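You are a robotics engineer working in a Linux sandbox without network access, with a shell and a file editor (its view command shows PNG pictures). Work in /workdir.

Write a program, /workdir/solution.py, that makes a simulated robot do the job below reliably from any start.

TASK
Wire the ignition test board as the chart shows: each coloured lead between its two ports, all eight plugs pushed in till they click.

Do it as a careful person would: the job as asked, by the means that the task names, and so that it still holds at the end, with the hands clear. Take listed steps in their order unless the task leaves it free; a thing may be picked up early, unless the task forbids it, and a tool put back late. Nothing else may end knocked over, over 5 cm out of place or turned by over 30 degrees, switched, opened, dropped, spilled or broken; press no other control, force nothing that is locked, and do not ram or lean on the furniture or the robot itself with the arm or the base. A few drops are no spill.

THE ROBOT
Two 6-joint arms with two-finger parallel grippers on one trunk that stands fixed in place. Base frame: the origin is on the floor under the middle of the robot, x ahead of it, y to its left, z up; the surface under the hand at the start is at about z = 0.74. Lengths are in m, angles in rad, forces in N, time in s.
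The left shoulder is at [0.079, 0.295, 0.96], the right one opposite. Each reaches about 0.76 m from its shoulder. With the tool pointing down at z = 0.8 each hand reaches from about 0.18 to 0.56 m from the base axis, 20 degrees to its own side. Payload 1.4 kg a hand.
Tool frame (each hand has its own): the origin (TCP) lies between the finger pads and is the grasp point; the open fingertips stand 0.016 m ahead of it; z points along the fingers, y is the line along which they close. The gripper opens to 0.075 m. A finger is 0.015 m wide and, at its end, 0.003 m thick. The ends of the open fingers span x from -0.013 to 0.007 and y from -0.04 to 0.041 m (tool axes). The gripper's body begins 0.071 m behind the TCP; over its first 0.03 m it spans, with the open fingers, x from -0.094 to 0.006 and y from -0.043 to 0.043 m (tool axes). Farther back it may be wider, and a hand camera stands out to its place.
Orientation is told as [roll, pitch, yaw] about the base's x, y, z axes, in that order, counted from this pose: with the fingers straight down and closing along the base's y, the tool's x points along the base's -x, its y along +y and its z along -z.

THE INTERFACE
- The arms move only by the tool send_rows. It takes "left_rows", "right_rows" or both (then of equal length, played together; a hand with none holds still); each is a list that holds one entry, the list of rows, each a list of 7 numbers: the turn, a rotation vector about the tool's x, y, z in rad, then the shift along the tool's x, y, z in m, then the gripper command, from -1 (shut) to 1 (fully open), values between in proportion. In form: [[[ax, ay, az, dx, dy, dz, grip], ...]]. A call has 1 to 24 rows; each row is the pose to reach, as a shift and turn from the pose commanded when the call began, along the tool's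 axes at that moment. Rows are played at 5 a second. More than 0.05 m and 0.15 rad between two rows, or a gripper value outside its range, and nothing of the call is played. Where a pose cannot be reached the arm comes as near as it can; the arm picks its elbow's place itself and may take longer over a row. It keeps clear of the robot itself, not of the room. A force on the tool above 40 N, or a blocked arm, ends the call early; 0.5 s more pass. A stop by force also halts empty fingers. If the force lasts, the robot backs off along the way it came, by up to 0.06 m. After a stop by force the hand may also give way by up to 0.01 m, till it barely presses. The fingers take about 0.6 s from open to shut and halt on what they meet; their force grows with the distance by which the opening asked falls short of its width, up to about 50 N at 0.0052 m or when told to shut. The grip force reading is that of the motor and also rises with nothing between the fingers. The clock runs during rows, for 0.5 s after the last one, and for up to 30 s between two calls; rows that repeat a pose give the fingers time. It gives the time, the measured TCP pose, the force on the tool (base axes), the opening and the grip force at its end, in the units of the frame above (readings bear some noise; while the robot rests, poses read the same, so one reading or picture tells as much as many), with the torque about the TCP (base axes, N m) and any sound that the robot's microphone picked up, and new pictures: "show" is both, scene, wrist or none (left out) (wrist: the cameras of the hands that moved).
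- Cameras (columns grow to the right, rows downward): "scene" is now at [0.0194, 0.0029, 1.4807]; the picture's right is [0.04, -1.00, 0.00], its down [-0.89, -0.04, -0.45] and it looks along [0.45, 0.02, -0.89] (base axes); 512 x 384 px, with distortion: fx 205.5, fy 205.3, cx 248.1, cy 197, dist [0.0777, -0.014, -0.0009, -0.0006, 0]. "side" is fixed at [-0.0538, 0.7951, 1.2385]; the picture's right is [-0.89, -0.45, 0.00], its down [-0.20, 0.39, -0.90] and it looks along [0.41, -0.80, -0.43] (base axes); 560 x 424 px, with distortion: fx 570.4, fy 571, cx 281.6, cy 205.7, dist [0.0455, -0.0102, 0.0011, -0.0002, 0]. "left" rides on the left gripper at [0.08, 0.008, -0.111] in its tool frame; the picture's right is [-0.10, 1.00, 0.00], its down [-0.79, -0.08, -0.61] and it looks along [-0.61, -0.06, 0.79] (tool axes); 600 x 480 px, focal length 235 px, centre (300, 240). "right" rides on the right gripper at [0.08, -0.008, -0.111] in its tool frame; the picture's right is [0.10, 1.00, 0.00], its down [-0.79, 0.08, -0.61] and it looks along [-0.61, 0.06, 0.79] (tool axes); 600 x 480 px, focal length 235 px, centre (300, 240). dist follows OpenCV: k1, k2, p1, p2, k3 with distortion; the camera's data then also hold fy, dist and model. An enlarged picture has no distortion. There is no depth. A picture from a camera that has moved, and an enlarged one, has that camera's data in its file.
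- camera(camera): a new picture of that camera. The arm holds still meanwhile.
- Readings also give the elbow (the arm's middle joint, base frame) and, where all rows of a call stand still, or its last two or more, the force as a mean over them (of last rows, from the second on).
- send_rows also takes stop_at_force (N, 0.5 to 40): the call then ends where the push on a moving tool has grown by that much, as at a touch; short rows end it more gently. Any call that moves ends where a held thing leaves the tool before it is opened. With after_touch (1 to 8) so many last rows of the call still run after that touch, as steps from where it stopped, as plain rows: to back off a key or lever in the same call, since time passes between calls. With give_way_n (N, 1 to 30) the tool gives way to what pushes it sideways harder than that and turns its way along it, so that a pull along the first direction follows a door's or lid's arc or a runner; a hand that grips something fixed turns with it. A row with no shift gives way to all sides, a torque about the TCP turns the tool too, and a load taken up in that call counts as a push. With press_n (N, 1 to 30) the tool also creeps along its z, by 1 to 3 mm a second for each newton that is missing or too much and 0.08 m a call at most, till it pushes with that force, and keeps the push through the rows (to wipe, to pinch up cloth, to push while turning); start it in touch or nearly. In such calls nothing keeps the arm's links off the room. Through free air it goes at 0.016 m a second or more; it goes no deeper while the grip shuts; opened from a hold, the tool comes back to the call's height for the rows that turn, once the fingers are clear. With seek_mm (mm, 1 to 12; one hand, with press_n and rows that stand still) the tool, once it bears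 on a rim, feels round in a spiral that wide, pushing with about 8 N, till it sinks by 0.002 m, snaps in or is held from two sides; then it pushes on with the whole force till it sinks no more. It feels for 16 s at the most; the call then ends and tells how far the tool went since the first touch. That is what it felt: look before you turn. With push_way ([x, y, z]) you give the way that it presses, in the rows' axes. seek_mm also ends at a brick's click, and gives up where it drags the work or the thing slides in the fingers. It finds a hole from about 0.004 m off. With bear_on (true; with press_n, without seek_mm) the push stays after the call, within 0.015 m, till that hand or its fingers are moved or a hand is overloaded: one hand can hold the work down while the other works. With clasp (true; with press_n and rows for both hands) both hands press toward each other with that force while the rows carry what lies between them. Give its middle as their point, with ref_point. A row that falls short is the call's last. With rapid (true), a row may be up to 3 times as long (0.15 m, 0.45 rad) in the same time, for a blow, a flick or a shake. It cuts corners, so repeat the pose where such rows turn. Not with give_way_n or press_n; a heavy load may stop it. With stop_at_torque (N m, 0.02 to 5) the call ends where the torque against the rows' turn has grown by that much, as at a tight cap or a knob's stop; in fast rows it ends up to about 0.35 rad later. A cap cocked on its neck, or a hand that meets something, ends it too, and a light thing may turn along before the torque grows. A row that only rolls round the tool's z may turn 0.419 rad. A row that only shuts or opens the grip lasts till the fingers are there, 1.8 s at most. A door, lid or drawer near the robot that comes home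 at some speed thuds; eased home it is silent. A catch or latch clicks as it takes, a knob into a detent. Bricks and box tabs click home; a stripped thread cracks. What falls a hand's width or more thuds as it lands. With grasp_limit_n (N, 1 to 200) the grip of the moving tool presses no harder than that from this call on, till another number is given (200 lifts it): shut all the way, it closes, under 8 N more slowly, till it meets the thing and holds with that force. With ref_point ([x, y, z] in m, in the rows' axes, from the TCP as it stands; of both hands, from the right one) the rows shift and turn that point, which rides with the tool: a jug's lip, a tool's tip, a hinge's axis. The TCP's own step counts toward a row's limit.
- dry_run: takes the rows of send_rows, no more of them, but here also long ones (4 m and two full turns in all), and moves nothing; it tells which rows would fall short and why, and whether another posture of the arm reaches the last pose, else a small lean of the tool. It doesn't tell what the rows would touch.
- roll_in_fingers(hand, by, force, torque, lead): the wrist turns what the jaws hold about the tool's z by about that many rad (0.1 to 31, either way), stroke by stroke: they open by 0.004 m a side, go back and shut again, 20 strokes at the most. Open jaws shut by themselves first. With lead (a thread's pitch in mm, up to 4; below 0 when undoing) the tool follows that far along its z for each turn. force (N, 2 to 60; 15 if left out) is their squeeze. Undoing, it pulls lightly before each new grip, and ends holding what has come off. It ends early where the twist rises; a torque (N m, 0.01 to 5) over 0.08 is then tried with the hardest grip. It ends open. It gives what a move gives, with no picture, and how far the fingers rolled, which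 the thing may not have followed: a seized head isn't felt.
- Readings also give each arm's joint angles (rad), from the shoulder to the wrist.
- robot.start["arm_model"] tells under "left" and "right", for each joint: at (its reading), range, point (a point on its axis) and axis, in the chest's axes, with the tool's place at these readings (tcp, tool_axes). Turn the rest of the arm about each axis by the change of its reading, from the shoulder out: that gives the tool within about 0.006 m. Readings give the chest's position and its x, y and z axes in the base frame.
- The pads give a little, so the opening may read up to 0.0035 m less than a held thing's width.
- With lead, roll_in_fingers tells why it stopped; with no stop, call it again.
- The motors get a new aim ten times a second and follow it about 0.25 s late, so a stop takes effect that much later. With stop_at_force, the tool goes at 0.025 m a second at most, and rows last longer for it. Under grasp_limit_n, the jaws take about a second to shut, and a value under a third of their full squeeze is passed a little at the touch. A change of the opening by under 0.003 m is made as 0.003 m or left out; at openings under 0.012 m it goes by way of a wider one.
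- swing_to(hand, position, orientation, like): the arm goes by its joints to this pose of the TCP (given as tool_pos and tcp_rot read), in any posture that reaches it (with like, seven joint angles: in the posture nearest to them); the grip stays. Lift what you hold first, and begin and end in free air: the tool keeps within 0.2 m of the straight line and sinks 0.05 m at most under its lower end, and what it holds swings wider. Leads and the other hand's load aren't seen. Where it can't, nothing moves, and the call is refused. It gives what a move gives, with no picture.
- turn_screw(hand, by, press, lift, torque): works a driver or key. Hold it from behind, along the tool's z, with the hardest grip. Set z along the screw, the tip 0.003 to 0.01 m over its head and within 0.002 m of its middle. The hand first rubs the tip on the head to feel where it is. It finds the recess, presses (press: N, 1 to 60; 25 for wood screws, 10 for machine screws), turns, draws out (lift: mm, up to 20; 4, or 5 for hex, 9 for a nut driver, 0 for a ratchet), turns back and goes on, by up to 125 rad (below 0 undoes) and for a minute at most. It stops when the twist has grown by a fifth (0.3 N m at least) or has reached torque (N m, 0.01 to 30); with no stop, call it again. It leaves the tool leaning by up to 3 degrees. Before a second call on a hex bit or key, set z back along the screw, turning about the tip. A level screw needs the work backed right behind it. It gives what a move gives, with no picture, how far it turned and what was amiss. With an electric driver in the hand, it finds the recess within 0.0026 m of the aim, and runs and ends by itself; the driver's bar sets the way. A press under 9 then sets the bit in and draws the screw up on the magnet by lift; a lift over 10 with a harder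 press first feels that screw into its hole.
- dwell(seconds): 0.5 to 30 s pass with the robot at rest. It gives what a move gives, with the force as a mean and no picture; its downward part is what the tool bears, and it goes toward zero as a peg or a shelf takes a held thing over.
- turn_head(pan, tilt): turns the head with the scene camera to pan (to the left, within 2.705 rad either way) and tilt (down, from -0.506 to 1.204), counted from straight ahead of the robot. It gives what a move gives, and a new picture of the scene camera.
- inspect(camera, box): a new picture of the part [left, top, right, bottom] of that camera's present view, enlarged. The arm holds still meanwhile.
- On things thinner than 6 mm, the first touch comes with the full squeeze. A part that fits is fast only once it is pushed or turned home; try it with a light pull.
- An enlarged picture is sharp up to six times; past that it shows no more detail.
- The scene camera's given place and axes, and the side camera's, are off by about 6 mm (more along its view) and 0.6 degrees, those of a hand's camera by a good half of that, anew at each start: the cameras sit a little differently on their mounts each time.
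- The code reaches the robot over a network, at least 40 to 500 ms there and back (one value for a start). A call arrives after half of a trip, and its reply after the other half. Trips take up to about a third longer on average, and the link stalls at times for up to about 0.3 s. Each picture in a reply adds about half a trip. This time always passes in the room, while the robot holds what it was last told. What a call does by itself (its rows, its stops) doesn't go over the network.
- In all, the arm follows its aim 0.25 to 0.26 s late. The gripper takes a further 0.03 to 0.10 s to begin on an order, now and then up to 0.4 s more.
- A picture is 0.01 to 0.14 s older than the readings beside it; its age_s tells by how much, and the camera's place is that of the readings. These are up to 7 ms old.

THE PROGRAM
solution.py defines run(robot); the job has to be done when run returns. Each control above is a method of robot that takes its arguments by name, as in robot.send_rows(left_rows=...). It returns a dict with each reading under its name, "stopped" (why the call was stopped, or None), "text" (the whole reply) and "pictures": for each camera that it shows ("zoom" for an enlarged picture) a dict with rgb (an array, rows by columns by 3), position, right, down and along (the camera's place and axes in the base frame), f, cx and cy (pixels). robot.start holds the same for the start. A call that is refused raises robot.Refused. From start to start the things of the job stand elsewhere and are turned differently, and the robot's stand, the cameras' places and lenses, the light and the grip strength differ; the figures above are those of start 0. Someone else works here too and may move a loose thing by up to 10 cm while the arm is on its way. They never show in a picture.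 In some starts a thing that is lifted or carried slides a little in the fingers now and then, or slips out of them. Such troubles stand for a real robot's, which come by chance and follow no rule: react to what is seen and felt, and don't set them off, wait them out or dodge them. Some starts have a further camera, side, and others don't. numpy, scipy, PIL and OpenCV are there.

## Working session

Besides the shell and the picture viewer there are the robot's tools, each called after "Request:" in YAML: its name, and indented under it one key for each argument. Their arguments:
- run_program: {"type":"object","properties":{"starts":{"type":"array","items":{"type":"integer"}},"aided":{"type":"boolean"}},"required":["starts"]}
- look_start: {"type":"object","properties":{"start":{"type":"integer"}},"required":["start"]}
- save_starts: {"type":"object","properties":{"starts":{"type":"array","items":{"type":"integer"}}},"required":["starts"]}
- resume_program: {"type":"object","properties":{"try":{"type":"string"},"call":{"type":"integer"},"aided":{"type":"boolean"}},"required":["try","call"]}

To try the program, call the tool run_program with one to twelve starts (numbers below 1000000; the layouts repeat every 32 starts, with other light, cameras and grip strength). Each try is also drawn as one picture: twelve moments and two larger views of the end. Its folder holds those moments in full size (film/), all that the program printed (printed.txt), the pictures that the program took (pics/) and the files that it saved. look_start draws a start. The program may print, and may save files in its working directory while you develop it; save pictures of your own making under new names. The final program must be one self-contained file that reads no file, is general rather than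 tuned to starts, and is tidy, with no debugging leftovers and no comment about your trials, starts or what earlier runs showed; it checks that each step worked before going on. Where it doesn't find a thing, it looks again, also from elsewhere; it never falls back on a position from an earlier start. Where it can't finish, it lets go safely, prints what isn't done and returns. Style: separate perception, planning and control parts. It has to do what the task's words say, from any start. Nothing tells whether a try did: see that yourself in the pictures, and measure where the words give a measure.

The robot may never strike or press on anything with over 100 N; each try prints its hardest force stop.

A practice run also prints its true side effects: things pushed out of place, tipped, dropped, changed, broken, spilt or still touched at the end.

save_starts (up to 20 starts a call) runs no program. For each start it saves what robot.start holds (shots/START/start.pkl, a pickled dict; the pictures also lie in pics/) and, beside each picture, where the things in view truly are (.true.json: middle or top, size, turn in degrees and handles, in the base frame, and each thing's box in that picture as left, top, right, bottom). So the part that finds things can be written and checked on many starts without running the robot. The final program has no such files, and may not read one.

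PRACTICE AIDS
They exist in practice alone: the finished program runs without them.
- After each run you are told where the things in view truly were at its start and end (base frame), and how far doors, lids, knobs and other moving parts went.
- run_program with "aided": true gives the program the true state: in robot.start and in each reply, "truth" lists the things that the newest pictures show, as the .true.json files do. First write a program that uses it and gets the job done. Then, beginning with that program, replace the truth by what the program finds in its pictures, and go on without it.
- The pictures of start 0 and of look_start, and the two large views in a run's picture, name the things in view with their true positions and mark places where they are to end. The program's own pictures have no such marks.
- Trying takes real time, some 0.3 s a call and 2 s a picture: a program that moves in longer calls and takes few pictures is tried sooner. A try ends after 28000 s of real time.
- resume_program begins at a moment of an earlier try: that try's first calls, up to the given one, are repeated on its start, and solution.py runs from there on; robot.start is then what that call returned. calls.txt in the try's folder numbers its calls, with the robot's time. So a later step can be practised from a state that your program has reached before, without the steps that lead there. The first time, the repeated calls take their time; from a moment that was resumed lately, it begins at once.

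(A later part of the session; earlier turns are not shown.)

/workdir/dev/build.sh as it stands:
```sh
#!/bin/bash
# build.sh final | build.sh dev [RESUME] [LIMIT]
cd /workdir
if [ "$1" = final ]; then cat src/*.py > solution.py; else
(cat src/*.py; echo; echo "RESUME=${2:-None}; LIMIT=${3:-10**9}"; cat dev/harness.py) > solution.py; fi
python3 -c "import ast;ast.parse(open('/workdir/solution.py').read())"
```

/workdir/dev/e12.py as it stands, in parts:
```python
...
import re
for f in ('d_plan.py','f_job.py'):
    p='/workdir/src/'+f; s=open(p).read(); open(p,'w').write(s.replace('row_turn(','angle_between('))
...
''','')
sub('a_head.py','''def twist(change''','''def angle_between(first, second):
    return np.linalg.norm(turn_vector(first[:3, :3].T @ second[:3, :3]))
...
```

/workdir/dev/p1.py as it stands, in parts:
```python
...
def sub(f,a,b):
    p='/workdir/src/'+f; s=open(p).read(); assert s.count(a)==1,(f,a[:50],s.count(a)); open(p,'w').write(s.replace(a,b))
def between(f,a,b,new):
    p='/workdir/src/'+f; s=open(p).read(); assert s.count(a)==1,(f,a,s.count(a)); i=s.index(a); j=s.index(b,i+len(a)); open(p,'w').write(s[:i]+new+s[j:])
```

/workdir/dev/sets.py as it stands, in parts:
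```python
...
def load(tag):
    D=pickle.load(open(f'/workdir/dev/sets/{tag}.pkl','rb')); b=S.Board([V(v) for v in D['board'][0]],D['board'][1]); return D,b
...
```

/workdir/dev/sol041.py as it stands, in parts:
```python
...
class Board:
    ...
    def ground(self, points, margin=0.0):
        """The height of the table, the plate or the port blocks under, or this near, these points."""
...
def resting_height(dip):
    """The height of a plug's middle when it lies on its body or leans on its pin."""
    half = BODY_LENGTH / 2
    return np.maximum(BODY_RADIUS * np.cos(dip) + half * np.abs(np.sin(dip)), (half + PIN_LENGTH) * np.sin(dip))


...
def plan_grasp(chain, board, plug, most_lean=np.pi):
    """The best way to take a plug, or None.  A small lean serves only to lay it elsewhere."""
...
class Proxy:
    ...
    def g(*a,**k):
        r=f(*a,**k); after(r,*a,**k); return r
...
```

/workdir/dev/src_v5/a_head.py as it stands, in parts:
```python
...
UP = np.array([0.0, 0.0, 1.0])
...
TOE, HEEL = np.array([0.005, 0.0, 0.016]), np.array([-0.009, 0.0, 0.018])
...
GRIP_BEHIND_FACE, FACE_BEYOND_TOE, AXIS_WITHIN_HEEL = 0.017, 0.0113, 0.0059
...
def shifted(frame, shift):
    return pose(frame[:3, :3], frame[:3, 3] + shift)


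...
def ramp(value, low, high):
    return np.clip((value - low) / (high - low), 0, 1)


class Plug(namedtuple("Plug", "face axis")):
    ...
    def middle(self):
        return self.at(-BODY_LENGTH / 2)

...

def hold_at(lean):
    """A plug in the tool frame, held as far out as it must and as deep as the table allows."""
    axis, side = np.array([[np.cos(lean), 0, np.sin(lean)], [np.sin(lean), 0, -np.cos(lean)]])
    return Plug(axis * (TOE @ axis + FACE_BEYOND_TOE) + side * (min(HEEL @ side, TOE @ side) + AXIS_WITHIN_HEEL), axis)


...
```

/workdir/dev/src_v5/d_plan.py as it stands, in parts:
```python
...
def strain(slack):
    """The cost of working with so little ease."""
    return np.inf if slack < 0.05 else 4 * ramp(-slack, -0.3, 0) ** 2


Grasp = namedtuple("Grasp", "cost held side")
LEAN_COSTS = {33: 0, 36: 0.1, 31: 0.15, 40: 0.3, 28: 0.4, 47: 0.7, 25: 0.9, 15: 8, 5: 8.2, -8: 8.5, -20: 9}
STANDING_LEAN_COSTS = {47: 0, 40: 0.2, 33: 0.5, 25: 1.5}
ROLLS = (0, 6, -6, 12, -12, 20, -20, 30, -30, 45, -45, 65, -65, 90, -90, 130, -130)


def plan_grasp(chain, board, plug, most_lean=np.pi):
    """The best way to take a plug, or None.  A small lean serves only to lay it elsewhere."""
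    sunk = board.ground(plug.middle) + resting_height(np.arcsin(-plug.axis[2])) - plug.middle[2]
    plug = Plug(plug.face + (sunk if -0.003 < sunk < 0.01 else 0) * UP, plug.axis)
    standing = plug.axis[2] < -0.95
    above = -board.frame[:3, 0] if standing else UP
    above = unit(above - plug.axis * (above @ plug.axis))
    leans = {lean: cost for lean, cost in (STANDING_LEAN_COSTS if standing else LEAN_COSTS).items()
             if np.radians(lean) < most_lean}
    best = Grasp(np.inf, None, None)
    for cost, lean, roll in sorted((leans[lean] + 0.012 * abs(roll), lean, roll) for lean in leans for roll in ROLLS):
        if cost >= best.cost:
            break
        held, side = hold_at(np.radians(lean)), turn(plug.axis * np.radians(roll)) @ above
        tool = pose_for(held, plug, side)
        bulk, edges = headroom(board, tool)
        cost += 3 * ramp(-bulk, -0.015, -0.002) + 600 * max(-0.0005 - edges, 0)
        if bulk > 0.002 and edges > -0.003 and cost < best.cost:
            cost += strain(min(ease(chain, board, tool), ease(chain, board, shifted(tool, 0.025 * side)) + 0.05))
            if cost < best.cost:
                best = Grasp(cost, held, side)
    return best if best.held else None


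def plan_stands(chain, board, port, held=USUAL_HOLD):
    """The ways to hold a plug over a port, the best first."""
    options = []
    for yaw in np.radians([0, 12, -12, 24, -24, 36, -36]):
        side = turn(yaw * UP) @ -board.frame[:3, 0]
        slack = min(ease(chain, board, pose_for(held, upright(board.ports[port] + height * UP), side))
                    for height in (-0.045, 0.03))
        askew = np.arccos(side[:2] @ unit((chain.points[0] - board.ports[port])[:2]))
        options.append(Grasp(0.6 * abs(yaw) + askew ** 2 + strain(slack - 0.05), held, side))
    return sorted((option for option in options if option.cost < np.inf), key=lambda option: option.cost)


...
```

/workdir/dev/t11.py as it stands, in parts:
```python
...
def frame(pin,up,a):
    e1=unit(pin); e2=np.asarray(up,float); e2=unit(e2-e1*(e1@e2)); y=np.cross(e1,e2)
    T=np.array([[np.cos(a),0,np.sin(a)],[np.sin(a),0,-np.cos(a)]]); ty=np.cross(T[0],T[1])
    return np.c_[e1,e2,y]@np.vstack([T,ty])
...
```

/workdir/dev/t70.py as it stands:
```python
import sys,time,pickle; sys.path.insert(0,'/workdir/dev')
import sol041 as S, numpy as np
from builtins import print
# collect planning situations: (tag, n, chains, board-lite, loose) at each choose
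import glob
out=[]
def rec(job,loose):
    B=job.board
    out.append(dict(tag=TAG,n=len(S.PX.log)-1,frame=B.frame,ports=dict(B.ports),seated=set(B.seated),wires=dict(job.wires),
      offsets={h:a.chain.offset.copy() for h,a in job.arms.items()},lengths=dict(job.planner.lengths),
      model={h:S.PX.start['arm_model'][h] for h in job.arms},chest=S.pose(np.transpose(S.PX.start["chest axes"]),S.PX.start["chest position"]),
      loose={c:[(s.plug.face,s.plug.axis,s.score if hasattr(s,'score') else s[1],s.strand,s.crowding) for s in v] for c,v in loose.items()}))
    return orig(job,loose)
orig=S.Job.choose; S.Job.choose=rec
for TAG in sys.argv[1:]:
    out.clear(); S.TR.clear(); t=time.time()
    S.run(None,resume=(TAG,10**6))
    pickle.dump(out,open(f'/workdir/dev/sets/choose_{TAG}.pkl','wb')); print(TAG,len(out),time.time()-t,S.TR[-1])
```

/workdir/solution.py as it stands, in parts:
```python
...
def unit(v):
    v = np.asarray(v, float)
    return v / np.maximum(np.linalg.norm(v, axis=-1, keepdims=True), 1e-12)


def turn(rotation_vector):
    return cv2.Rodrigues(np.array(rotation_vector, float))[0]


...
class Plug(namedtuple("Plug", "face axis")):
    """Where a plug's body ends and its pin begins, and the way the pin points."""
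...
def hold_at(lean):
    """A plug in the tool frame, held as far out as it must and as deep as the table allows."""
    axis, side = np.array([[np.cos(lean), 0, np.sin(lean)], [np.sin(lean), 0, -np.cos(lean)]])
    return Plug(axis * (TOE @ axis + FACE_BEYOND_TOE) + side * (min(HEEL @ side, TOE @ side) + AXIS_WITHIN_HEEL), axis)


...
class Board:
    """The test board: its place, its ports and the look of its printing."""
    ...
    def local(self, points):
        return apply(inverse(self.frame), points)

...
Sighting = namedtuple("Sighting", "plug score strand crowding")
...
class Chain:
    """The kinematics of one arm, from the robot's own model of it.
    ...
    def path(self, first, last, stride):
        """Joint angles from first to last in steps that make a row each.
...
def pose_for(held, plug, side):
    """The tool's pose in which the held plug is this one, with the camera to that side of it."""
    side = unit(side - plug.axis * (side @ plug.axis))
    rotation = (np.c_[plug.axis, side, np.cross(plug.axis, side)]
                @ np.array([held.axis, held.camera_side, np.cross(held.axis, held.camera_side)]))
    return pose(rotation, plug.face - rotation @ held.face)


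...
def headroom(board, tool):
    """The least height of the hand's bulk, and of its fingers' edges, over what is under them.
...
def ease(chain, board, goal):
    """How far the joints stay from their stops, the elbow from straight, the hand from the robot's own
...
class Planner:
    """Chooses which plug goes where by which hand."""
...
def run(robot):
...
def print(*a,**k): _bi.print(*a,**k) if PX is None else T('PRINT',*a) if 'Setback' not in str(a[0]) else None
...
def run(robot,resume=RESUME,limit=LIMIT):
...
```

```bash
cd /workdir; cat src/c_plug.py
```

```text
# ---- Plugs ---------------------------------------------------------------------------

# Probes round a plug's outline, in mm: ahead of its face, to the side, and beyond the
# rim that shows when it is seen aslant.  Those inside should bear its colour.
PROBES_INSIDE = np.array(
    [(s, t, 0) for s in (-1.5, -6, -12, -18, -22.5) for t in (-4.8, -2.4, 0, 2.4, 4.8)]
    + [(-1.2, t, 4.5) for t in (-2.5, 2.5)] + [(s, 0, 0) for s in (-27, -30, -33, -36, -39, -42)])
PROBES_OUTSIDE = np.array(
    [(s, t, 0) for s in (-2, -7, -12, -17, -22) for t in (-7.3, 7.3)]
    + [(s, t, 5.5) for s in (1.4, 4) for t in (-3.5, 3.5)] + [(s, 0, 6) for s in (17, 20)]
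    + [(s, t, -3) for s in (-29, -35) for t in (-5.5, 5.5)])
PLAN_STEP = 0.7 * MM


def pointing(heading, dip):
    return np.stack([np.cos(dip) * np.cos(heading), np.cos(dip) * np.sin(heading), -np.sin(dip)], -1)


def resting_height(dip):
    """The height of a plug's middle when it lies on its body or leans on its pin."""
    half = BODY_LENGTH / 2
    return np.maximum(BODY_RADIUS * np.cos(dip) + half * np.abs(np.sin(dip)), (half + PIN_LENGTH) * np.sin(dip))


def colour_scores(view, tint, middles, axes):
    """How well plugs with these middles and axes cover the coloured pixels, up to 1."""
    rays = unit(middles - view.eye)
    sideways = unit(np.cross(axes, rays))
    beyond = np.cross(rays, sideways) * np.abs((axes * rays).sum(1, keepdims=True))
    ways = np.stack([axes, sideways, beyond], 1) * MM
    faces = (middles + axes * BODY_LENGTH / 2)[:, None]
    inside, outside = (view.sample(tint, faces + probes @ ways).mean(1)
                       for probes in (PROBES_INSIDE, PROBES_OUTSIDE))
    return inside - outside


def match_colour(view, colour, middle, spread, distance_cost, headings, dips):
    """The plug near this middle that best explains the coloured pixels, and its score.

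    spread holds the uncertainty across and along the line of sight; distance_cost(middles,
    dips) tells what speaks against a place.
    """
    tint = cv2.GaussianBlur(view.tint(colour), (0, 0), max(0.5, 0.6 * MM * view.pixels_per_metre(middle)))
    ray = unit(middle - view.eye)
    ways = np.array([*across(ray), ray])

    def rate(trials):
        middles = middle + trials[:, :3] @ ways
        scores = colour_scores(view, tint, middles, pointing(trials[:, 3], trials[:, 4]))
        return scores - distance_cost(middles, trials[:, 4]) - 0.2 * ramp(-trials[:, 4], 0.05, 0.5)

    random = np.random.default_rng(0)
    trials = np.c_[random.normal(size=(4000, 3)) * (spread[0], spread[0], spread[1]),
                   random.uniform(*headings, 4000), random.uniform(*dips, 4000)]
    jitter = np.array([1.5 * MM, 1.5 * MM, spread[1] / 2, 0.15, 0.2])
    for _ in range(12):
        elite = trials[np.argsort(-rate(trials))[:25]]
        trials = np.r_[elite, np.repeat(elite, 16, 0) + random.normal(size=(400, 5)) * jitter]
        jitter *= 0.8
    best = elite[:1]
    axis = pointing(*best[0, 3:])
    return Plug(middle + best[0, :3] @ ways + axis * BODY_LENGTH / 2, axis), rate(best)[0]


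def thick_spots(mask):
    """The cells in the middle of each blob that is about as thick as a plug's body."""
    depth = cv2.distanceTransform(mask, cv2.DIST_L2, 5) * PLAN_STEP
    count, labels, stats, middles = cv2.connectedComponentsWithStats((depth > 3.9 * MM).astype(np.uint8))
    return [np.round(middles[k, ::-1]).astype(int) for k in range(1, count)
            if 4 < stats[k, cv2.CC_STAT_AREA] and depth[labels == k].max() < 11 * MM]


Sighting = namedtuple("Sighting", "plug score strand crowding")


def find_plugs(views, board, colour, plan, usual_dip, dip_spread):
    """The plugs of a colour that lie within this plan of the table, the likeliest first.

    Their pins are expected to dip by about usual_dip.  Plugs joined by a stretch of cable
    that nothing covers have the same strand.
    """
    mask = (np.max([view.sample(view.tint(colour), plan) for view in views], 0) > 0.5).astype(np.uint8)
    if colour == "white":
        mask[board.ground(plan) > TABLE_Z] = 0
    strands = cv2.connectedComponents(mask)[1]

    def lift(middles, dips):
        return middles[..., 2] - board.ground(middles) - resting_height(dips)

    def afloat(middles, dips):
        return 0.05 * np.log1p((lift(middles, dips) / 0.004) ** 2) + 0.024 * np.abs(dips - usual_dip) / dip_spread

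    def doubts(plug):
        dip = np.arcsin(-plug.axis[2])
        return np.array([lift(plug.middle, dip) / 0.004, (dip - usual_dip) / dip_spread])

    sightings = []
    for cell in thick_spots(mask):
        spot = plan[tuple(cell)]
        view = clearest(views, spot)
        middle = view.on_level(view.project(spot), board.ground(spot) + 0.011)
        plug, score = match_colour(view, colour, middle, (1.5 * MM, 6 * MM), afloat, (-np.pi, np.pi), (-0.1, 1.3))
        if score > 0.45:
            plug = best_outline(view, plug, doubts, (3.0, 2.0, 1.2, 0.7))[0]
            sightings.append(Sighting(plug, score, strands[tuple(cell)], crowding(views, plug, colour)))
    sightings.sort(key=lambda s: -s.score)
    return [s for k, s in enumerate(sightings)
            if all(np.linalg.norm(s.plug.middle - t.plug.middle) > 0.03 for t in sightings[:k])]


def plug_outline(view, plug, held):
    """Points on the plug's outline in this view, their normals in the picture and weights."""
    angles = np.linspace(0, 2 * np.pi, 72, endpoint=False)[:, None]
    first, second = across(plug.axis)
    ring = np.cos(angles) * first + np.sin(angles) * second
    hulls = []
    for part in PLUG_PARTS:
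        points = (plug.at(part[:, :1])[:, None] + part[:, 1, None, None] * ring).reshape(-1, 3)
        pixels = view.project(points).astype(np.float32)
        order = cv2.convexHull(pixels, clockwise=False, returnPoints=False)[:, 0]
        hulls.append((points[np.r_[order, order[0]]], pixels[np.r_[order, order[0]]]))
    gap = max(0.7 * MM * view.pixels_per_metre(plug.face), 1.0)
    outline = []
    for k, (points, pixels) in enumerate(hulls):
        length = np.r_[0, np.cumsum(np.linalg.norm(np.diff(pixels, axis=0), axis=1))]
        stations = np.arange(0, length[-1], gap)

        def along(values, ahead=0.0):
            return np.stack([np.interp((stations + ahead) % length[-1], length, v) for v in values.T], -1)

        free = np.ones(len(stations), bool)
        for _, other in hulls[:k] + hulls[k + 1:]:
            free &= [cv2.pointPolygonTest(other, (float(u), float(v)), True) < -gap / 2 for u, v in along(pixels)]
        normals = unit(along(pixels, 0.3 * gap) - along(pixels, -0.3 * gap)) @ [[0, -1], [1, 0]]
        outline.append((along(points)[free], normals[free], np.full(free.sum(), 0.6 if k == 0 else 1.0)))
    points, normals, weights = (np.concatenate(values) for values in zip(*outline))
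    if held:
        offsets = points - plug.face
        aside = np.abs(offsets @ unit(np.cross(plug.axis, plug.face - view.eye)))
        weights = weights * ((offsets @ plug.axis > -6 * MM) | (aside < 4.2 * MM))
    return points[weights > 0], normals[weights > 0], weights[weights > 0]


def nearest_edges(image, pixels, normals, reach):
    """Along each normal, the offset of the clearest edge within reach, and its contrast."""
    offsets = np.arange(-reach - 1, reach + 1.01, 0.5)
    probes = (pixels[:, None] + offsets[:, None] * normals[:, None] - 0.5).astype(np.float32)
    values = cv2.remap(image, probes[..., 0], probes[..., 1], cv2.INTER_LINEAR, borderMode=cv2.BORDER_REPLICATE)
    contrast, offsets = np.linalg.norm(values[:, 2:] - values[:, :-2], axis=-1), offsets[1:-1]
    before, here, after = contrast[:, :-2], contrast[:, 1:-1], contrast[:, 2:]
    merit = here * np.exp(-0.5 * (offsets[1:-1] / reach) ** 2) * (here >= before) * (here >= after)
    best = np.arange(len(pixels)), merit.argmax(1)
    bend = np.minimum(before[best] - 2 * here[best] + after[best], -1e-6)
    between = np.clip(0.5 * (before[best] - after[best]) / bend, -1, 1)
    return offsets[1:-1][best[1]] + 0.5 * between, here[best] * (merit[best] > 0)


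def match_edges(view, plug, doubts, held=False, reaches=(2.0, 1.2, 0.7, 0.4, 0.3)):
    """Fit the plug's outline to the picture's edges; also gives the share that lies on one.

    doubts(plug) tells, in standard deviations, how far a fit is from what else is known.
    """
    image = cv2.GaussianBlur(view.rgb, (0, 0), 0.9)
    for reach in reaches:
        start, scale = plug, view.pixels_per_metre(plug.face) * MM
        points, normals, weights = plug_outline(view, start, held)
        pixels = view.project(points)
        offsets, contrast = nearest_edges(image, pixels, normals, max(reach * scale, 2.0))
        edges = pixels + offsets[:, None] * normals
        weights = weights * ramp(contrast, 2.5, 12) * ((pixels > 3) & (pixels < view.size - 3)).all(1)
        ways, floor = np.array(across(start.axis)), 0.08 + 0.3 / scale

        def motion(x):
            return twist(np.r_[x[:2] @ ways, x[2:]], start.face)

        def misses(x):
            return ((view.project(apply(motion(x), points)) - edges) * normals).sum(1) / scale

        def misfit(x, trust):
            return np.r_[misses(x) * trust, doubts(start.moved(motion(x)))]

        change = np.zeros(5)
        for k in range(6):
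            spread = max(reach / 2 / 1.5 ** k, floor)
            trust = weights / (1 + (misses(change) / spread) ** 2) / (2 * spread)
            now = misfit(change, trust)
            slopes = np.stack([(misfit(change + h, trust) - now) / 1e-6 for h in np.eye(5) * 1e-6], 1)
            change = change - np.linalg.lstsq(slopes, now, rcond=None)[0]
        plug = start.moved(motion(change))
    return plug, np.mean(ramp(weights, 0.05, 0.3) / (1 + (misses(change) / (1.5 * floor)) ** 2))


def best_outline(view, rough, doubts, reaches=(2.0, 1.2, 0.7, 0.4, 0.3)):
    """The best fit of a plug's outline, and its share on edges.

    A plug that points toward the camera looks much like one that points away, so several
    slants along the line of sight are tried.
    """
    ray = unit(rough.middle - view.eye)
    square, fits = unit(rough.axis - ray * (rough.axis @ ray)), []
    for slant in (-0.75, -0.4, -0.13, 0.13, 0.4, 0.75, 1.05):
        axis = square * np.cos(slant) + ray * np.sin(slant)
        fits.append(match_edges(view, Plug(rough.middle + axis * BODY_LENGTH / 2, axis), doubts, False, reaches))
    return max(fits, key=lambda fit: fit[1] - 0.03 * np.log1p(doubts(fit[0]) ** 2).sum())


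def measure_plug(view, colour, guess, spread, slack):
    """The plug near a guess in a hand camera's enlarged picture, or None.

    spread is the guess's uncertainty across and along the line of sight, slack in angle.
    """
    ray = unit(guess.middle - view.eye)
    heading, dip = np.arctan2(guess.axis[1], guess.axis[0]), np.arcsin(-guess.axis[2])
    swing = min(slack / max(np.cos(dip), 0.1), np.pi)

    def astray(middles, _):
        return 0.03 * np.log1p(((middles - guess.middle) @ ray / spread[1]) ** 2)

    def doubts(plug):
        return np.r_[(plug.middle - guess.middle) @ ray / spread[1], (plug.axis - guess.axis) / slack,
                     (plug.middle - guess.middle) / 0.05]

    found, score = match_colour(view, colour, guess.middle, spread, astray,
                                (heading - swing, heading + swing), (dip - slack, dip + slack))
    plug, share = best_outline(view, found if score > 0.35 else guess, doubts)
    return plug if share > 0.52 else None


def measure_held(view, guess):
    """The plug between the fingers and the share of its outline found, all in the tool frame."""
    def doubts(plug):
        return np.r_[plug.grip[1] / 0.001, plug.axis[1] / 0.03,
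                     (plug.grip - guess.grip) / 0.003, (plug.axis - guess.axis) / 0.12]

    best = match_edges(view, guess, doubts, True, (1.0, 0.6, 0.4, 0.3))
    for slide, swivel in ((0, 0), (3, 0), (-3, 0), (0, 0.25), (0, -0.25), (6, 0), (-6, 0), (9, 0)):
        if best[1] > 0.66:
            break
        start = guess.moved(twist(np.r_[0, swivel, 0, slide * MM * guess.axis], guess.grip))
        best = max(best, match_edges(view, start, doubts, True), key=lambda fit: fit[1])
    return best


def crowding(views, plug, colour):
    """From 0 to 1, how far other leads lie where the fingers would come down by this plug."""
    sideways = unit(np.cross(UP, plug.axis))
    zone = grid(np.arange(-45, -10) * MM, np.r_[-17:-6, 7:18] * MM)[..., :2] @ [plug.axis, sideways] + plug.face
    clearance = zone[..., 2] - AXIS_WITHIN_HEEL - TABLE_Z
    zone[..., 2] = TABLE_Z + 0.003
    view = clearest(views, plug.face)
    others = np.max([view.sample(view.tint(other), zone) for other in COLOURS if other != colour], 0)
    return ramp(np.mean(others * (clearance < 0.005)), 0.01, 0.08)


def standing_score(view, colour, face):
    """How clearly a plug of this colour stands upright with its face at this point; over 1 if it does."""
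    aside = unit(np.cross(UP, face - view.eye))
    body = grid(np.arange(2, 22) * MM, np.arange(-3, 4) * MM)[..., :2] @ [UP, aside] + face
    if colour != "white":
        return view.sample(view.tint(colour), body).mean() / 0.65
    return match_edges(view, Plug(face, -UP), lambda plug: np.r_[
        (plug.face - face) / [0.0005, 0.0005, 0.001], (plug.axis + UP) / 0.02], reaches=(0.7, 0.4))[1] / 0.37


# ---- The hand's own fingers ----------------------------------------------------------

def toes(opening):
    return TOE + np.outer([-1, 1], [0, opening / 2 + 1.2 * MM, 0])


def measure_fingers(view, opening):
    """How far the open fingers' toes are from where the camera should see them, or None."""
    tips, seen = toes(opening), []
    window = grid(*[np.arange(-100, 101) * 0.1 * MM] * 2)[..., :2] @ [-USUAL_HOLD.axis, [0, 1, 0]]
    for tip in tips:
        image = cv2.GaussianBlur(view.sample(view.grey, tip + window), (0, 0), 1.5)
        back, finger = np.median(image[:10]), np.percentile(image[-20:], 10)
        _, labels = cv2.connectedComponents((image < (back + finger) / 2).astype(np.uint8))
        if back < finger + 25 or not labels[-1].any():
            return None
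        rows, cols = np.nonzero(labels == np.bincount(labels[-1][labels[-1] > 0]).argmax())
        if not 10 < rows.min() < 185:
            return None
        seen.append(view.project(tip + window[rows.min(), int(round(cols[rows < rows.min() + 10].mean()))]))
    fit = least_squares(lambda x: (view.project(tips + x) - seen).ravel(), np.zeros(3))
    return fit.x if np.abs(fit.fun).max() < 5 and np.linalg.norm(fit.x) < 0.014 else None
```

```bash
cd /workdir; (OMP_NUM_THREADS=1 timeout 560 python3 dev/t70.py 041.1 041.18 041.21 > /tmp/a.txt 2>&1 &  OMP_NUM_THREADS=1 timeout 560 python3 dev/t70.py 041.29 041.16 041.27 > /tmp/b.txt 2>&1; wait); cat /tmp/a.txt /tmp/b.txt | grep -v ^seated
cat > dev/sit.py <<'EOF'
import sys,pickle,glob; sys.path.insert(0,'/workdir')
import solution as S, numpy as np
def build(d,S=S):
    B=S.Board.__new__(S.Board); B.frame=d['frame']; B.top=B.frame[2,3]; B.seated=set(d['seated']); B.ports=d['ports']
    ch={h:S.Chain(m,d['chest']) for h,m in d['model'].items()}
    for h in ch: ch[h].offset=d['offsets'][h]
    P=S.Planner(ch,B); P.lengths=dict(d['lengths'])
    loose={c:[S.Sighting(S.Plug(f,a),sc,st,cr) for f,a,sc,st,cr in v] for c,v in d['loose'].items()}
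    op={c:[p for p,w in d['wires'].items() if w==c and p not in B.seated] for c in loose}
    return B,ch,P,loose,op
def sits(tag='*'):
    return [d for f in sorted(glob.glob(f'/workdir/dev/sets/choose_{tag}.pkl')) for d in pickle.load(open(f,'rb'))]
def pl(B,p): l=B.local(p.middle)*1e3; return f"({l[0]:.0f},{l[1]:.0f},{l[2]+40:.0f})h{np.degrees(np.arctan2(p.axis[1],p.axis[0])):.0f}d{np.degrees(np.arcsin(-p.axis[2])):.0f}"
EOF
cat > dev/t71.py <<'EOF'
from sit import *
for tag,n in (('041.11',128),('041.30',212)):
    d=[d for d in sits(tag) if d['n']==n][0]; B,ch,P,loose,op=build(d)
    p=loose['green'][0].plug; print(tag,B.frame[:2,3].round(3),pl(B,p),B.seated)
    above=S.unit(S.UP-p.axis*p.axis[2])
    for h,c in ch.items():
        for lean in (33,25,15,5,-8,-20):
            s=f'{h[0]} {lean:3d} '
            for roll in (-45,-20,0,20,45):
                held=S.hold_at(np.radians(lean)); side=S.turn(p.axis*np.radians(roll))@above; t=S.pose_for(held,p,side)
                b,e=S.headroom(B,t); s+=f'| {b*1e3:4.0f} {e*1e3:4.0f} {S.ease(c,B,t):5.2f} '
            print(s)
EOF
cd dev; python3 t71.py
```

```text
041.1 9 50.47357439994812 371 PRINT All eight plugs have clicked into their ports.
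041.18 10 55.56493830680847 427 PRINT All eight plugs have clicked into their ports.
041.21 13 82.55984950065613 485 PRINT All eight plugs have clicked into their ports.
041.29 11 57.53023862838745 393 PRINT All eight plugs have clicked into their ports.
041.16 13 90.33404445648193 440 PRINT All eight plugs have clicked into their ports.
041.27 11 68.05461812019348 451 PRINT All eight plugs have clicked into their ports.
041.11 [0.491 0.074] (-46,-10,9)h-179d17 {'D', 'C', '1'}
l  33 |  -20  -49 -0.08 |    0  -37 -0.04 |   16  -29 -0.04 |    0  -36  0.00 |  -49  -49  0.00 
l  25 |  -10  -42 -0.07 |   14  -32 -0.05 |   31  -26  0.00 |   14  -32  0.34 |  -49  -42  0.41 
l  15 |    0  -38 -0.05 |   29  -29 -0.00 |   47  -23  0.42 |   29  -29  0.70 |    0  -38  0.53 
l   5 |    9  -37 -0.04 |   41  -27  0.25 |   75  -21  0.73 |   41  -27  0.66 |    9  -37  0.39 
l  -8 |    4  -32 -0.01 |   45  -24  0.55 |   59  -18  1.00 |   25  -24  1.00 |  -12  -32  0.45 
l -20 |   -8  -29  0.03 |   18  -15  0.61 |   31  -11  0.87 |   18  -15  0.86 |   -8  -45  0.64 
r  33 |  -20  -49 -0.02 |    0  -37 -0.04 |   16  -29 -0.05 |    0  -36 -0.08 |  -49  -49 -0.12 
r  25 |  -10  -42  0.10 |   14  -32 -0.01 |   31  -26 -0.04 |   14  -32 -0.07 |  -49  -42 -0.11 
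r  15 |    0  -38  0.20 |   29  -29  0.25 |   47  -23 -0.02 |   29  -29 -0.05 |    0  -38 -0.10 
r   5 |    9  -37  0.19 |   41  -27  0.62 |   75  -21  0.07 |   41  -27 -0.03 |    9  -37 -0.10 
r  -8 |    4  -32  0.31 |   45  -24  0.94 |   59  -18  0.53 |   25  -24 -0.01 |  -12  -32 -0.07 
r -20 |   -8  -29  0.73 |   18  -15  0.86 |   31  -11  0.81 |   18  -15  0.14 |   -8  -45 -0.06 
041.30 [0.521 0.065] (-53,92,9)h167d17 {'5', 'C', '1'}
l  33 |  -18  -79 -0.05 |    3  -73 -0.02 |   18  -64 -0.06 |  -19  -56 -0.05 |  -48  -79 -0.03 
l  25 |   -8  -76 -0.03 |   16  -69 -0.00 |   33  -59  0.00 |  -19  -52  0.00 |  -48  -76 -0.01 
l  15 |    2  -73 -0.05 |   45  -61  0.32 |   49  -53  0.49 |   31  -47  0.49 |   -9  -40  0.19 
l   5 |   25  -37  0.10 |   44  -28  0.69 |   35   -7  0.71 |   43  -42  0.62 |   10  -37  0.47 
l  -8 |   14  -27  0.22 |   44  -14  1.04 |   46   -6  0.75 |   26  -27  0.66 |   14  -52  0.59 
l -20 |   -7  -11  0.57 |   17   -7  1.00 |   30   -4  0.89 |   17  -27  0.81 |   -7  -53  0.66 
r  33 |  -18  -79 -0.04 |    3  -73 -0.08 |   18  -64 -0.12 |  -19  -56 -0.14 |  -48  -79 -0.18 
r  25 |   -8  -76 -0.01 |   16  -69 -0.06 |   33  -59 -0.11 |  -19  -52 -0.13 |  -48  -76 -0.18 
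r  15 |    2  -73  0.21 |   45  -61 -0.03 |   49  -53 -0.09 |   31  -47 -0.13 |   -9  -40 -0.17 
r   5 |   25  -37  0.56 |   44  -28 -0.00 |   35   -7 -0.07 |   43  -42 -0.12 |   10  -37 -0.17 
r  -8 |   14  -27  0.81 |   44  -14  0.21 |   46   -6 -0.04 |   26  -27 -0.12 |   14  -52 -0.16 
r -20 |   -7  -11  0.73 |   17   -7  0.47 |   30   -4 -0.03 |   17  -27 -0.10 |   -7  -53 -0.15 
```

```bash
cd /workdir/dev; cat > t72.py <<'EOF'
from sit import *
rows=[]
prev=None
for d in sits():
    B,ch,P,loose,op=build(d)
    if prev and prev['tag']==d['tag']:
        new=d['seated']-prev['seated']
        for port in new:
            c=d['wires'][port]
            if len(op.get(c,''))==1 and loose[c]:
                p=loose[c][0].plug
                before=' '.join(pl(B,S.Plug(f,a)) for f,a,*_ in sorted(prev['loose'][c],key=lambda s:s[0][1]))
                gs={h:S.plan_grasp(k,B,p) for h,k in ch.items()}
                rows.append((c,port,d['tag'],d['n'],before,'->',pl(B,p),' '.join(f"{h[0]}{np.degrees(g.held.lean):.0f}/{g.cost:.1f}" for h,g in gs.items() if g)))
    prev=d
for r in sorted(rows): print(*r)
EOF
python3 t72.py
```

```text
green 5 041.30 212 (-164,-149,5)h-117d0 (-62,139,6)h59d7 -> (-53,92,9)h167d17 
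green D 041.1 332 (-80,-99,6)h-92d-1 (-71,209,5)h85d0 -> (-64,44,8)h144d16 l-20/9.1 r-20/9.1
green D 041.11 128 (-131,-194,5)h-111d-1 (-67,106,5)h88d0 -> (-46,-10,9)h-179d17 
green D 041.16 179 (-73,-188,5)h-92d-0 (-77,120,5)h87d1 -> (-78,11,8)h174d16 l5/8.2 r5/8.3
green D 041.18 358 (-159,-196,4)h-102d-2 (-70,97,6)h67d1 -> (-60,3,8)h144d17 l-20/9.2 r-20/9.2
green D 041.21 70 (-72,-148,5)h-91d-0 (-71,159,6)h86d1 -> (-63,50,9)h145d18 l5/8.7 r5/8.7
green D 041.23 119 (-85,-193,6)h-90d-0 (-79,115,6)h89d0 -> (-95,18,8)h168d16 l5/8.4 r5/8.6
green D 041.27 161 (-79,-214,5)h-87d0 (-72,93,5)h88d0 -> (-65,15,7)h175d15 l-8/8.5 r-8/8.5
green D 041.29 340 (-168,-187,6)h-110d-2 (-67,103,6)h68d2 -> (-78,28,7)h156d16 l5/8.6 r5/8.6
green D 041.4 43 (-91,-166,6)h-88d1 (-81,140,5)h88d0 -> (-81,10,8)h167d17 l5/8.3 r15/8.1
green D 041.8 52 (-101,-197,5)h-95d-0 (-94,111,5)h86d-0 -> (-67,30,8)h156d15 l5/8.3 r5/8.3
green D 041.9 124 (-83,-161,6)h-88d1 (-77,146,4)h91d-1 -> (-69,4,7)h176d14 l-8/8.5 r-8/8.5
red A 041.1 120 (-201,-168,3)h-89d1 (-197,222,4)h88d2 -> (-135,-20,4)h-136d-0 l25/2.0 r-8/8.5
red A 041.11 168 (-208,-217,4)h-92d1 (-187,170,4)h87d2 -> (-131,-3,4)h-153d0 l5/8.2 r-8/8.5
red A 041.16 268 (-167,-223,3)h-87d2 (-185,165,4)h92d2 -> (-102,-7,5)h-134d3 l5/8.2 r-8/8.5
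red A 041.18 123 (-179,-186,4)h-89d1 (-179,202,5)h88d5 -> (-117,-12,5)h-139d2 l15/8.1 r5/8.2
red A 041.21 417 (-173,-221,4)h-90d0 (-181,167,5)h89d3 -> (-107,-30,4)h-141d1 l5/8.2 r5/8.2
red A 041.23 45 (-187,-208,4)h-87d-0 (-199,180,4)h90d3 -> (-151,-21,6)h-136d5 l33/0.1 r-8/8.6
red A 041.27 287 (-187,-202,4)h-86d2 (-198,185,5)h89d3 -> (-97,-23,5)h-139d0 l-8/8.5 r-8/8.7
red A 041.29 116 (-184,-186,4)h-88d0 (-188,202,4)h91d2 -> (-113,-16,5)h-143d3 l15/8.1 r-8/8.5
red A 041.30 248 (-196,-139,3)h-94d0 (-169,248,5)h85d5 -> (-160,-12,4)h-143d0 l25/1.5 r-8/8.5
red A 041.4 319 (-204,-236,4)h-90d5 (-198,151,4)h90d0 -> (-143,-24,4)h-138d0 l25/1.6 r5/8.2
red A 041.8 257 (-209,-171,4)h-88d0 (-164,212,5)h74d4 -> (-162,-12,3)h-144d1 l25/1.2 r15/8.3
red A 041.9 360 (-187,-154,4)h-86d1 (-206,234,4)h92d2 -> (-160,-13,3)h-143d-0 l28/1.4 r5/8.2
white C 041.1 46 (-139,-171,4)h-86d1 (-157,137,4)h93d0 -> (-147,-15,8)h-152d15 l33/0.1 r25/1.8
white C 041.11 47 (-138,-117,4)h-89d0 (-139,190,4)h89d2 -> (-100,10,8)h-178d16 l25/0.9 r15/8.2
white C 041.16 55 (-147,-125,4)h-90d-0 (-146,182,4)h89d2 -> (-116,16,7)h178d16 l28/0.4 r25/1.5
white C 041.18 46 (-142,-159,5)h-90d1 (-142,148,5)h89d1 -> (-113,11,10)h-179d17 l28/0.4 r25/1.0
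white C 041.21 319 (-160,-82,5)h-99d-2 (-136,224,5)h95d2 -> (-106,-32,8)h-160d16 l15/9.0 r5/10.2
white C 041.23 212 (-127,-117,3)h-78d-1 (-175,187,4)h96d1 -> (-151,11,7)h-165d13 l31/0.3 r5/8.5
white C 041.27 44 (-148,-166,3)h-88d1 (-152,141,4)h91d1 -> (-108,-54,9)h-134d19 l33/0.1 r25/3.5
white C 041.29 44 (-147,-164,4)h-89d-1 (-145,144,4)h89d2 -> (-106,1,8)h-169d17 l25/1.0 r5/8.3
white C 041.30 49 (-92,-42,5)h-88d0 (-92,266,4)h90d0 -> (-64,-7,8)h-167d17 l5/8.3 r-8/8.5
white C 041.4 142 (-128,-102,4)h-86d1 (-161,204,4)h97d1 -> (-137,-28,8)h-147d15 l33/0.2 r25/1.0
white C 041.8 134 (-192,-151,4)h-92d-0 (-212,153,4)h102d1 -> (-156,39,7)h180d15 l33/0.0 r33/0.1
white C 041.9 48 (-111,-103,4)h-70d2 (-150,196,4)h80d1 -> (-122,-33,8)h-142d14 l33/0.1 r25/1.8
yellow 4 041.23 285 (-155,-93,4)h-111d-2 (-104,287,5)h85d4 -> (-107,206,5)h136d2 l-8/8.5
yellow E 041.1 196 (-116,-233,4)h-86d2 (-124,155,4)h93d1 -> (-102,38,4)h133d1 l-8/8.5 r5/8.5
yellow E 041.11 307 (-60,-226,6)h-73d-3 (-109,152,5)h87d3 -> (-92,39,5)h141d3 l5/8.3 r5/8.4
yellow E 041.16 382 (-106,-155,4)h-94d0 (-95,232,5)h86d3 -> (-88,51,4)h125d3 l5/8.2 r5/8.3
yellow E 041.18 207 (-113,-155,4)h-91d0 (-109,233,5)h87d4 -> (-82,40,6)h130d4 l5/8.4 r5/8.4
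yellow E 041.21 192 (-114,-216,4)h-91d0 (-105,172,4)h88d1 -> (-70,55,7)h115d7 l5/8.3 r15/9.2
yellow E 041.27 393 (-106,-147,5)h-94d-0 (-72,240,5)h85d3 -> (-129,31,4)h141d-0 l5/8.2 r5/8.6
yellow E 041.29 224 (-106,-221,3)h-91d1 (-103,167,5)h89d2 -> (-94,45,4)h132d1 l5/8.5 r5/9.5
yellow E 041.30 336 (-120,-199,3)h-92d-0 (-113,189,4)h89d1 -> (-104,44,5)h131d2 l5/8.2 r15/8.7
yellow E 041.4 217 (-131,-172,5)h-97d1 (-88,212,4)h82d3 -> (-87,43,4)h135d2 l-8/8.5 r-8/8.5
yellow E 041.8 373 (-125,-290,5)h-128d1 (-109,79,4)h110d1 -> (-101,69,4)h122d3 l5/8.2 r15/9.0
yellow E 041.9 264 (-146,-239,4)h-86d1 (-111,146,3)h87d0 -> (-100,35,5)h144d2 l-8/8.5 r5/8.3
```

```bash
cd /workdir/dev; cat p1.py; cat > ed.py <<'EOF'
from p1 import *
sub('a_head.py','''def hold_at(lean):
    """A plug in the tool frame, held as far out as it must and as deep as the table allows."""
''','''def hold_at(lean, out=FACE_BEYOND_TOE):
    """A plug in the tool frame, held with its face this far out and as deep as the table allows."""
''')
sub('a_head.py','''    return Plug(axis * (TOE @ axis + FACE_BEYOND_TOE) + side''','''    return Plug(axis * (TOE @ axis + out) + side''')
between('d_plan.py','Grasp = namedtuple','def plan_stands','''Grasp = namedtuple("Grasp", "cost held side")

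# Holds and their costs.  Those with a small lean, or by the plug's front, serve only to lay it elsewhere.
LYING_HOLDS = [(cost, hold_at(np.radians(lean))) for lean, cost in (
    (33, 0), (36, 0.1), (31, 0.15), (40, 0.3), (28, 0.4), (47, 0.7), (25, 0.9), (15, 8), (5, 8.2), (-8, 8.5), (-20, 9))]
LYING_HOLDS += [(cost, hold_at(np.radians(lean), 0.005)) for lean, cost in ((5, 9.2), (-8, 9.5), (-20, 10))]
STANDING_HOLDS = [(cost, hold_at(np.radians(lean))) for lean, cost in ((47, 0), (40, 0.2), (33, 0.5), (25, 1.5))]
ROLLS = (0, 6, -6, 12, -12, 20, -20, 30, -30, 45, -45, 65, -65, 90, -90, 130, -130)


def plan_grasp(chain, board, plug, most_lean=np.pi):
    """The best way to take a plug, or None.  One whose fingers may brush something is the last resort."""
    sunk = board.ground(plug.middle) + resting_height(np.arcsin(-plug.axis[2])) - plug.middle[2]
    plug = Plug(plug.face + (sunk if -0.003 < sunk < 0.01 else 0) * UP, plug.axis)
    standing = plug.axis[2] < -0.95
    above = -board.frame[:3, 0] if standing else UP
    above = unit(above - plug.axis * (above @ plug.axis))
    options = [Grasp(cost + 0.012 * abs(roll), held, turn(plug.axis * np.radians(roll)) @ above)
               for cost, held in (STANDING_HOLDS if standing else LYING_HOLDS) for roll in ROLLS
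               if held.lean < most_lean]
    best = Grasp(np.inf, None, None)
    for cost, held, side in sorted(options, key=lambda option: option.cost):
        if cost >= best.cost:
            break
        tool = pose_for(held, plug, side)
        bulk, edges = headroom(board, tool)
        cost += 3 * ramp(-bulk, -0.015, -0.002) + np.interp(-edges, [0.0005, 0.003, 0.004, 0.025], [0, 1.5, 12, 40])
        if bulk > 0.002 and edges > -0.025 and cost < best.cost:
            cost += strain(min(ease(chain, board, tool), ease(chain, board, shifted(tool, 0.025 * side)) + 0.05))
            if cost < best.cost:
                best = Grasp(cost, held, side)
    return best if best.held else None


''')
EOF
python3 ed.py; ./build.sh dev; cat > t73.py <<'EOF'
from sit import *
import time
for d in sits():
    B,ch,P,loose,op=build(d)
    for c,v in loose.items():
        if len(op[c])==1 and c=='green' and v:
            p=v[0].plug; t=time.time()
            gs={h:S.plan_grasp(k,B,p) for h,k in ch.items()}
            if min((g.cost for g in gs.values() if g),default=99)>8.6: print(d['tag'],d['n'],pl(B,p),' '.join(f"{h[0]}{np.degrees(g.held.lean):.0f}/{(g.held.face-S.TOE)@g.held.axis*1e3:.0f}/{np.degrees(np.arctan2(np.cross(S.UP,g.side)@p.axis,S.UP@g.side)):.0f}/{g.cost:.1f}" for h,g in gs.items() if g),round(time.time()-t,2))
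EOF
python3 t73.py
```

```text
import sys; sys.path.insert(0,'/workdir/dev')
def sub(f,a,b):
    p='/workdir/src/'+f; s=open(p).read(); assert s.count(a)==1,(f,a[:50],s.count(a)); open(p,'w').write(s.replace(a,b))
def between(f,a,b,new):
    p='/workdir/src/'+f; s=open(p).read(); assert s.count(a)==1,(f,a,s.count(a)); i=s.index(a); j=s.index(b,i+len(a)); open(p,'w').write(s[:i]+new+s[j:])
041.1 332 (-64,44,8)h144d16 l-20/11/-12/9.1 r-20/11/-12/9.1 0.1
041.11 128 (-46,-10,9)h-179d17 l-20/5/0/24.3 r-20/5/0/24.3 0.2
041.11 168 (-46,-10,8)h-179d16 l-20/5/-0/24.4 r-20/5/-0/24.4 0.21
041.11 190 (-46,-10,9)h-179d17 l-20/5/0/24.1 r-20/5/0/24.1 0.19
041.11 228 (-46,-10,9)h-179d17 l-20/5/-0/24.3 r-20/5/-0/24.3 0.17
041.11 269 (-46,-10,8)h-179d17 l-20/5/0/24.3 r-20/5/0/24.3 0.16
041.11 307 (-46,-10,9)h-180d16 l-20/5/-6/26.1 r-20/5/-6/26.1 0.17
041.11 347 (-46,-10,8)h-177d17 l-20/5/6/34.9 r-20/5/6/34.9 0.14
041.11 349 (-46,-10,8)h-177d16 l-20/5/6/46.5 r-20/5/6/46.5 0.14
041.11 351 (-46,-10,8)h-177d17 l-20/5/6/46.2 r-20/5/6/46.2 0.14
041.11 353 (-46,-10,8)h-177d16 l-20/5/6/46.4 r-20/5/6/46.4 0.14
041.11 355 (-46,-10,8)h-177d17 l-20/5/6/34.7 r-20/5/6/34.7 0.14
041.11 357 (-46,-10,8)h-177d16 l-20/5/6/46.6 r-20/5/6/46.6 0.13
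041.18 358 (-60,3,8)h144d17 l-20/11/-20/9.2 r-20/11/-20/9.2 0.24
041.21 70 (-63,50,9)h145d18 l5/11/-30/8.7 r5/11/-30/8.7 0.15
041.30 212 (-53,92,9)h167d17 l-20/5/-20/11.4 r-20/5/-20/11.4 0.31
041.30 248 (-52,92,9)h168d17 l-20/5/-20/11.5 r-20/5/-20/11.5 0.3
041.30 284 (-53,92,9)h167d17 l-20/5/-20/11.4 r-20/5/-20/11.4 0.26
041.30 336 (-53,92,9)h167d18 l-20/5/-20/11.5 r-20/5/-20/11.5 0.26
041.30 356 (-53,92,9)h167d17 l-20/5/-20/11.3 r-20/5/-20/11.3 0.26
041.30 392 (-53,92,9)h167d17 l-20/5/-20/11.4 r-20/5/-20/11.4 0.27
041.30 394 (-53,92,9)h167d17 l-20/5/-20/11.4 r-20/5/-20/11.4 0.27
041.30 396 (-53,92,9)h167d17 l-20/5/-20/11.3 r-20/5/-20/11.3 0.26
041.30 398 (-53,92,9)h167d18 l-20/5/-20/11.4 r-20/5/-20/11.4 0.25
041.30 400 (-53,92,9)h167d18 l-20/5/-20/11.4 r-20/5/-20/11.4 0.25
041.30 402 (-53,92,9)h167d17 l-20/5/-20/11.4 r-20/5/-20/11.4 0.25
```

```bash
cd /workdir/dev; cat > t74.py <<'EOF'
import sys,time; sys.path.insert(0,'/workdir')
import solution as S
from builtins import print
for a in sys.argv[1:]:
    tag,n=a.split(':'); S.TR.clear(); S.run(None,resume=(tag,int(n))); print('\n'.join(l[:150] for l in S.TR if 'CHOOSE' in l or 'SETB' in l or 'Error' in l)); print(S.TR[-1][:200])
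EOF
(python3 t74.py 041.11:128 >/tmp/a.txt & python3 t74.py 041.30:212 > /tmp/b.txt; wait); cat /tmp/a.txt /tmp/b.txt
```

```text
seated 3 calls 129 setbacks 0 rests 0
 12 CHOOSE t=9 left white C 1.46 [-139.3 190.5 -35.7] hd89 dip2 truth-err[1.3 0.3 -1.9] dip0 lean33 roll-0 c0.0 crowd [0.0, 0.0, 0.0, 0.0, 0.0, 0.0, 0
 47 CHOOSE t=71 left white 1 -28.99 [-100.3 9.7 -32.4] hd-178 dip16 truth-err[2.6 0.5 -3.1] dip23 lean25 roll-0 c0.9 crowd [0.0, 0.0, 0.0, 0.0, 0.0, 0
 91 CHOOSE t=134 right green D 2.48 [-130.9 -193.9 -34.6] hd-111 dip-1 truth-err[-0.5 -0.3 -0.5] dip0 lean28 roll6 c0.9 crowd [0.0, 0.0, 0.0, 0.0, 0.0
128 CHOOSE t=193 right green 5 -5.43 [-45.8 -10.1 -31.5] hd-179 dip17 truth-err[4.1 0.9 -6.2] dip39 lean-20 roll0 c24.3 crowd [0.0, 0.0, 0.0, 0.0, 0.0
128 ended
seated 3 calls 213 setbacks 1 rests 1
 10 CHOOSE t=7 left white C 1.92 [-91.9 265.8 -35.5] hd90 dip0 truth-err[0.6 0.6 -1.6] dip0 lean33 roll-0 c0.0 crowd [0.0, 0.0, 0.0, 0.0, 0.0, 0.0, 0.
 49 CHOOSE t=60 left white 1 -21.62 [-64.2 -7.4 -31.8] hd-167 dip17 truth-err[3.9 0.3 -4.4] dip30 lean5 roll6 c8.3 crowd [0.0, 0.0, 0.0, 0.0, 0.0, 0.0
 96 CHOOSE t=124 right green D 3.66 [-72.4 -162.8 -34.6] hd-91 dip-2 truth-err[1.0 -0.7 -0.5] dip0 lean25 roll12 c2.1 crowd [0.0, 0.0, 0.0, 0.0, 0.0, 
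132 SETBACK the plug sits badly in the hand
142 CHOOSE t=184 left green 5 1.65 [-164.1 -148.5 -35.2] hd-117 dip0 truth-err[0.7 -0.7 -1.2] dip4 lean33 roll-0 c0.0 crowd [0.0, 0.0, 0.0, 0.0, 0.0, 
212 CHOOSE t=260 right green D -18.45 [-52.8 91.9 -30.8] hd167 dip17 truth-err[3.2 1.1 -4.5] dip34 lean-20 roll-20 c11.4 crowd [0.0, 0.0, 0.0, 0.0, 0.
212 ended
```

```bash
cd /workdir/dev; ./build.sh dev "'041'" 290
```

```text
(no output)
```

Request:
resume_program:
  try: "041_start11"
  call: 128
  aided: true

```text
start 11: the program ran to its end; ended at 448 s after 162 calls; force stops 0; side effects: ig red lead b is still touched; ig white lead is still touched; picture: runs/042_start11/film.png
truly, at the start (base frame, m): red lead middle [0.285, 0.042, 0.742]; red bullet plug middle [0.296, 0.241, 0.746], turned 5.0 degrees; red bullet plug middle [0.274, -0.157, 0.746], turned 176.0 degrees; white lead middle [0.343, 0.102, 0.742]; white bullet plug middle [0.343, 0.261, 0.746], turned 178.0 degrees; white bullet plug middle [0.344, -0.057, 0.746], turned 9.0 degrees; yellow lead middle [0.384, 0.021, 0.742]; yellow bullet plug middle [0.375, 0.217, 0.746], turned 175.0 degrees; yellow bullet plug middle [0.427, -0.172, 0.746], turned -171.0 degrees; green lead middle [0.396, 0.018, 0.746]; green bullet plug middle [0.416, 0.176, 0.746], turned 176.0 degrees; green bullet plug middle [0.351, -0.134, 0.746], turned -18.0 degrees; thrust washer middle [0.332, 0.4, 0.748], turned 90.0 degrees; case dowel middle [0.39, 0.4, 0.754], turned 90.0 degrees; countershaft middle [0.5, 0.395, 0.795], turned 90.0 degrees; shift drum middle [0.45, 0.445, 0.791], turned 90.0 degrees
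truly, at the end (base frame, m): red lead middle [0.489, 0.195, 0.892]; red bullet plug middle [0.483, 0.288, 0.786], turned -178.0 degrees; red bullet plug middle [0.482, 0.103, 0.799], turned -67.0 degrees; white lead middle [0.504, 0.162, 0.862]; white bullet plug middle [0.483, 0.212, 0.786], turned 179.0 degrees; white bullet plug middle [0.483, 0.141, 0.786], turned -38.0 degrees; yellow lead middle [0.386, 0.02, 0.742]; yellow bullet plug middle [0.375, 0.217, 0.746], turned 2.0 degrees; yellow bullet plug middle [0.431, -0.172, 0.746], turned -166.0 degrees; green lead middle [0.485, -0.036, 0.874]; green bullet plug middle [0.483, -0.011, 0.786], turned -21.0 degrees; green bullet plug middle [0.483, -0.08, 0.786], turned -57.0 degrees; countershaft middle [0.5, 0.395, 0.795], turned 90.0 degrees; blue work t-shirt middle [0.469, -0.357, 0.783], its own corners (two of the hem, then the upper outer ends) [[0.585, -0.391, 0.742], [0.515, -0.249, 0.742], [0.464, -0.279, 0.749], [0.493, -0.399, 0.741]], the middle of its top edge [0.401, -0.253, 0.745], 12% lying open; wiring chart middle [0.779, 0.065, 0.873], turned -90.0 degrees; case dowel middle [0.39, 0.4, 0.754], turned 90.0 degrees
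resuming ('041.11', 128) 0.0012
seated 5 calls 291 setbacks 0 rests 1
```

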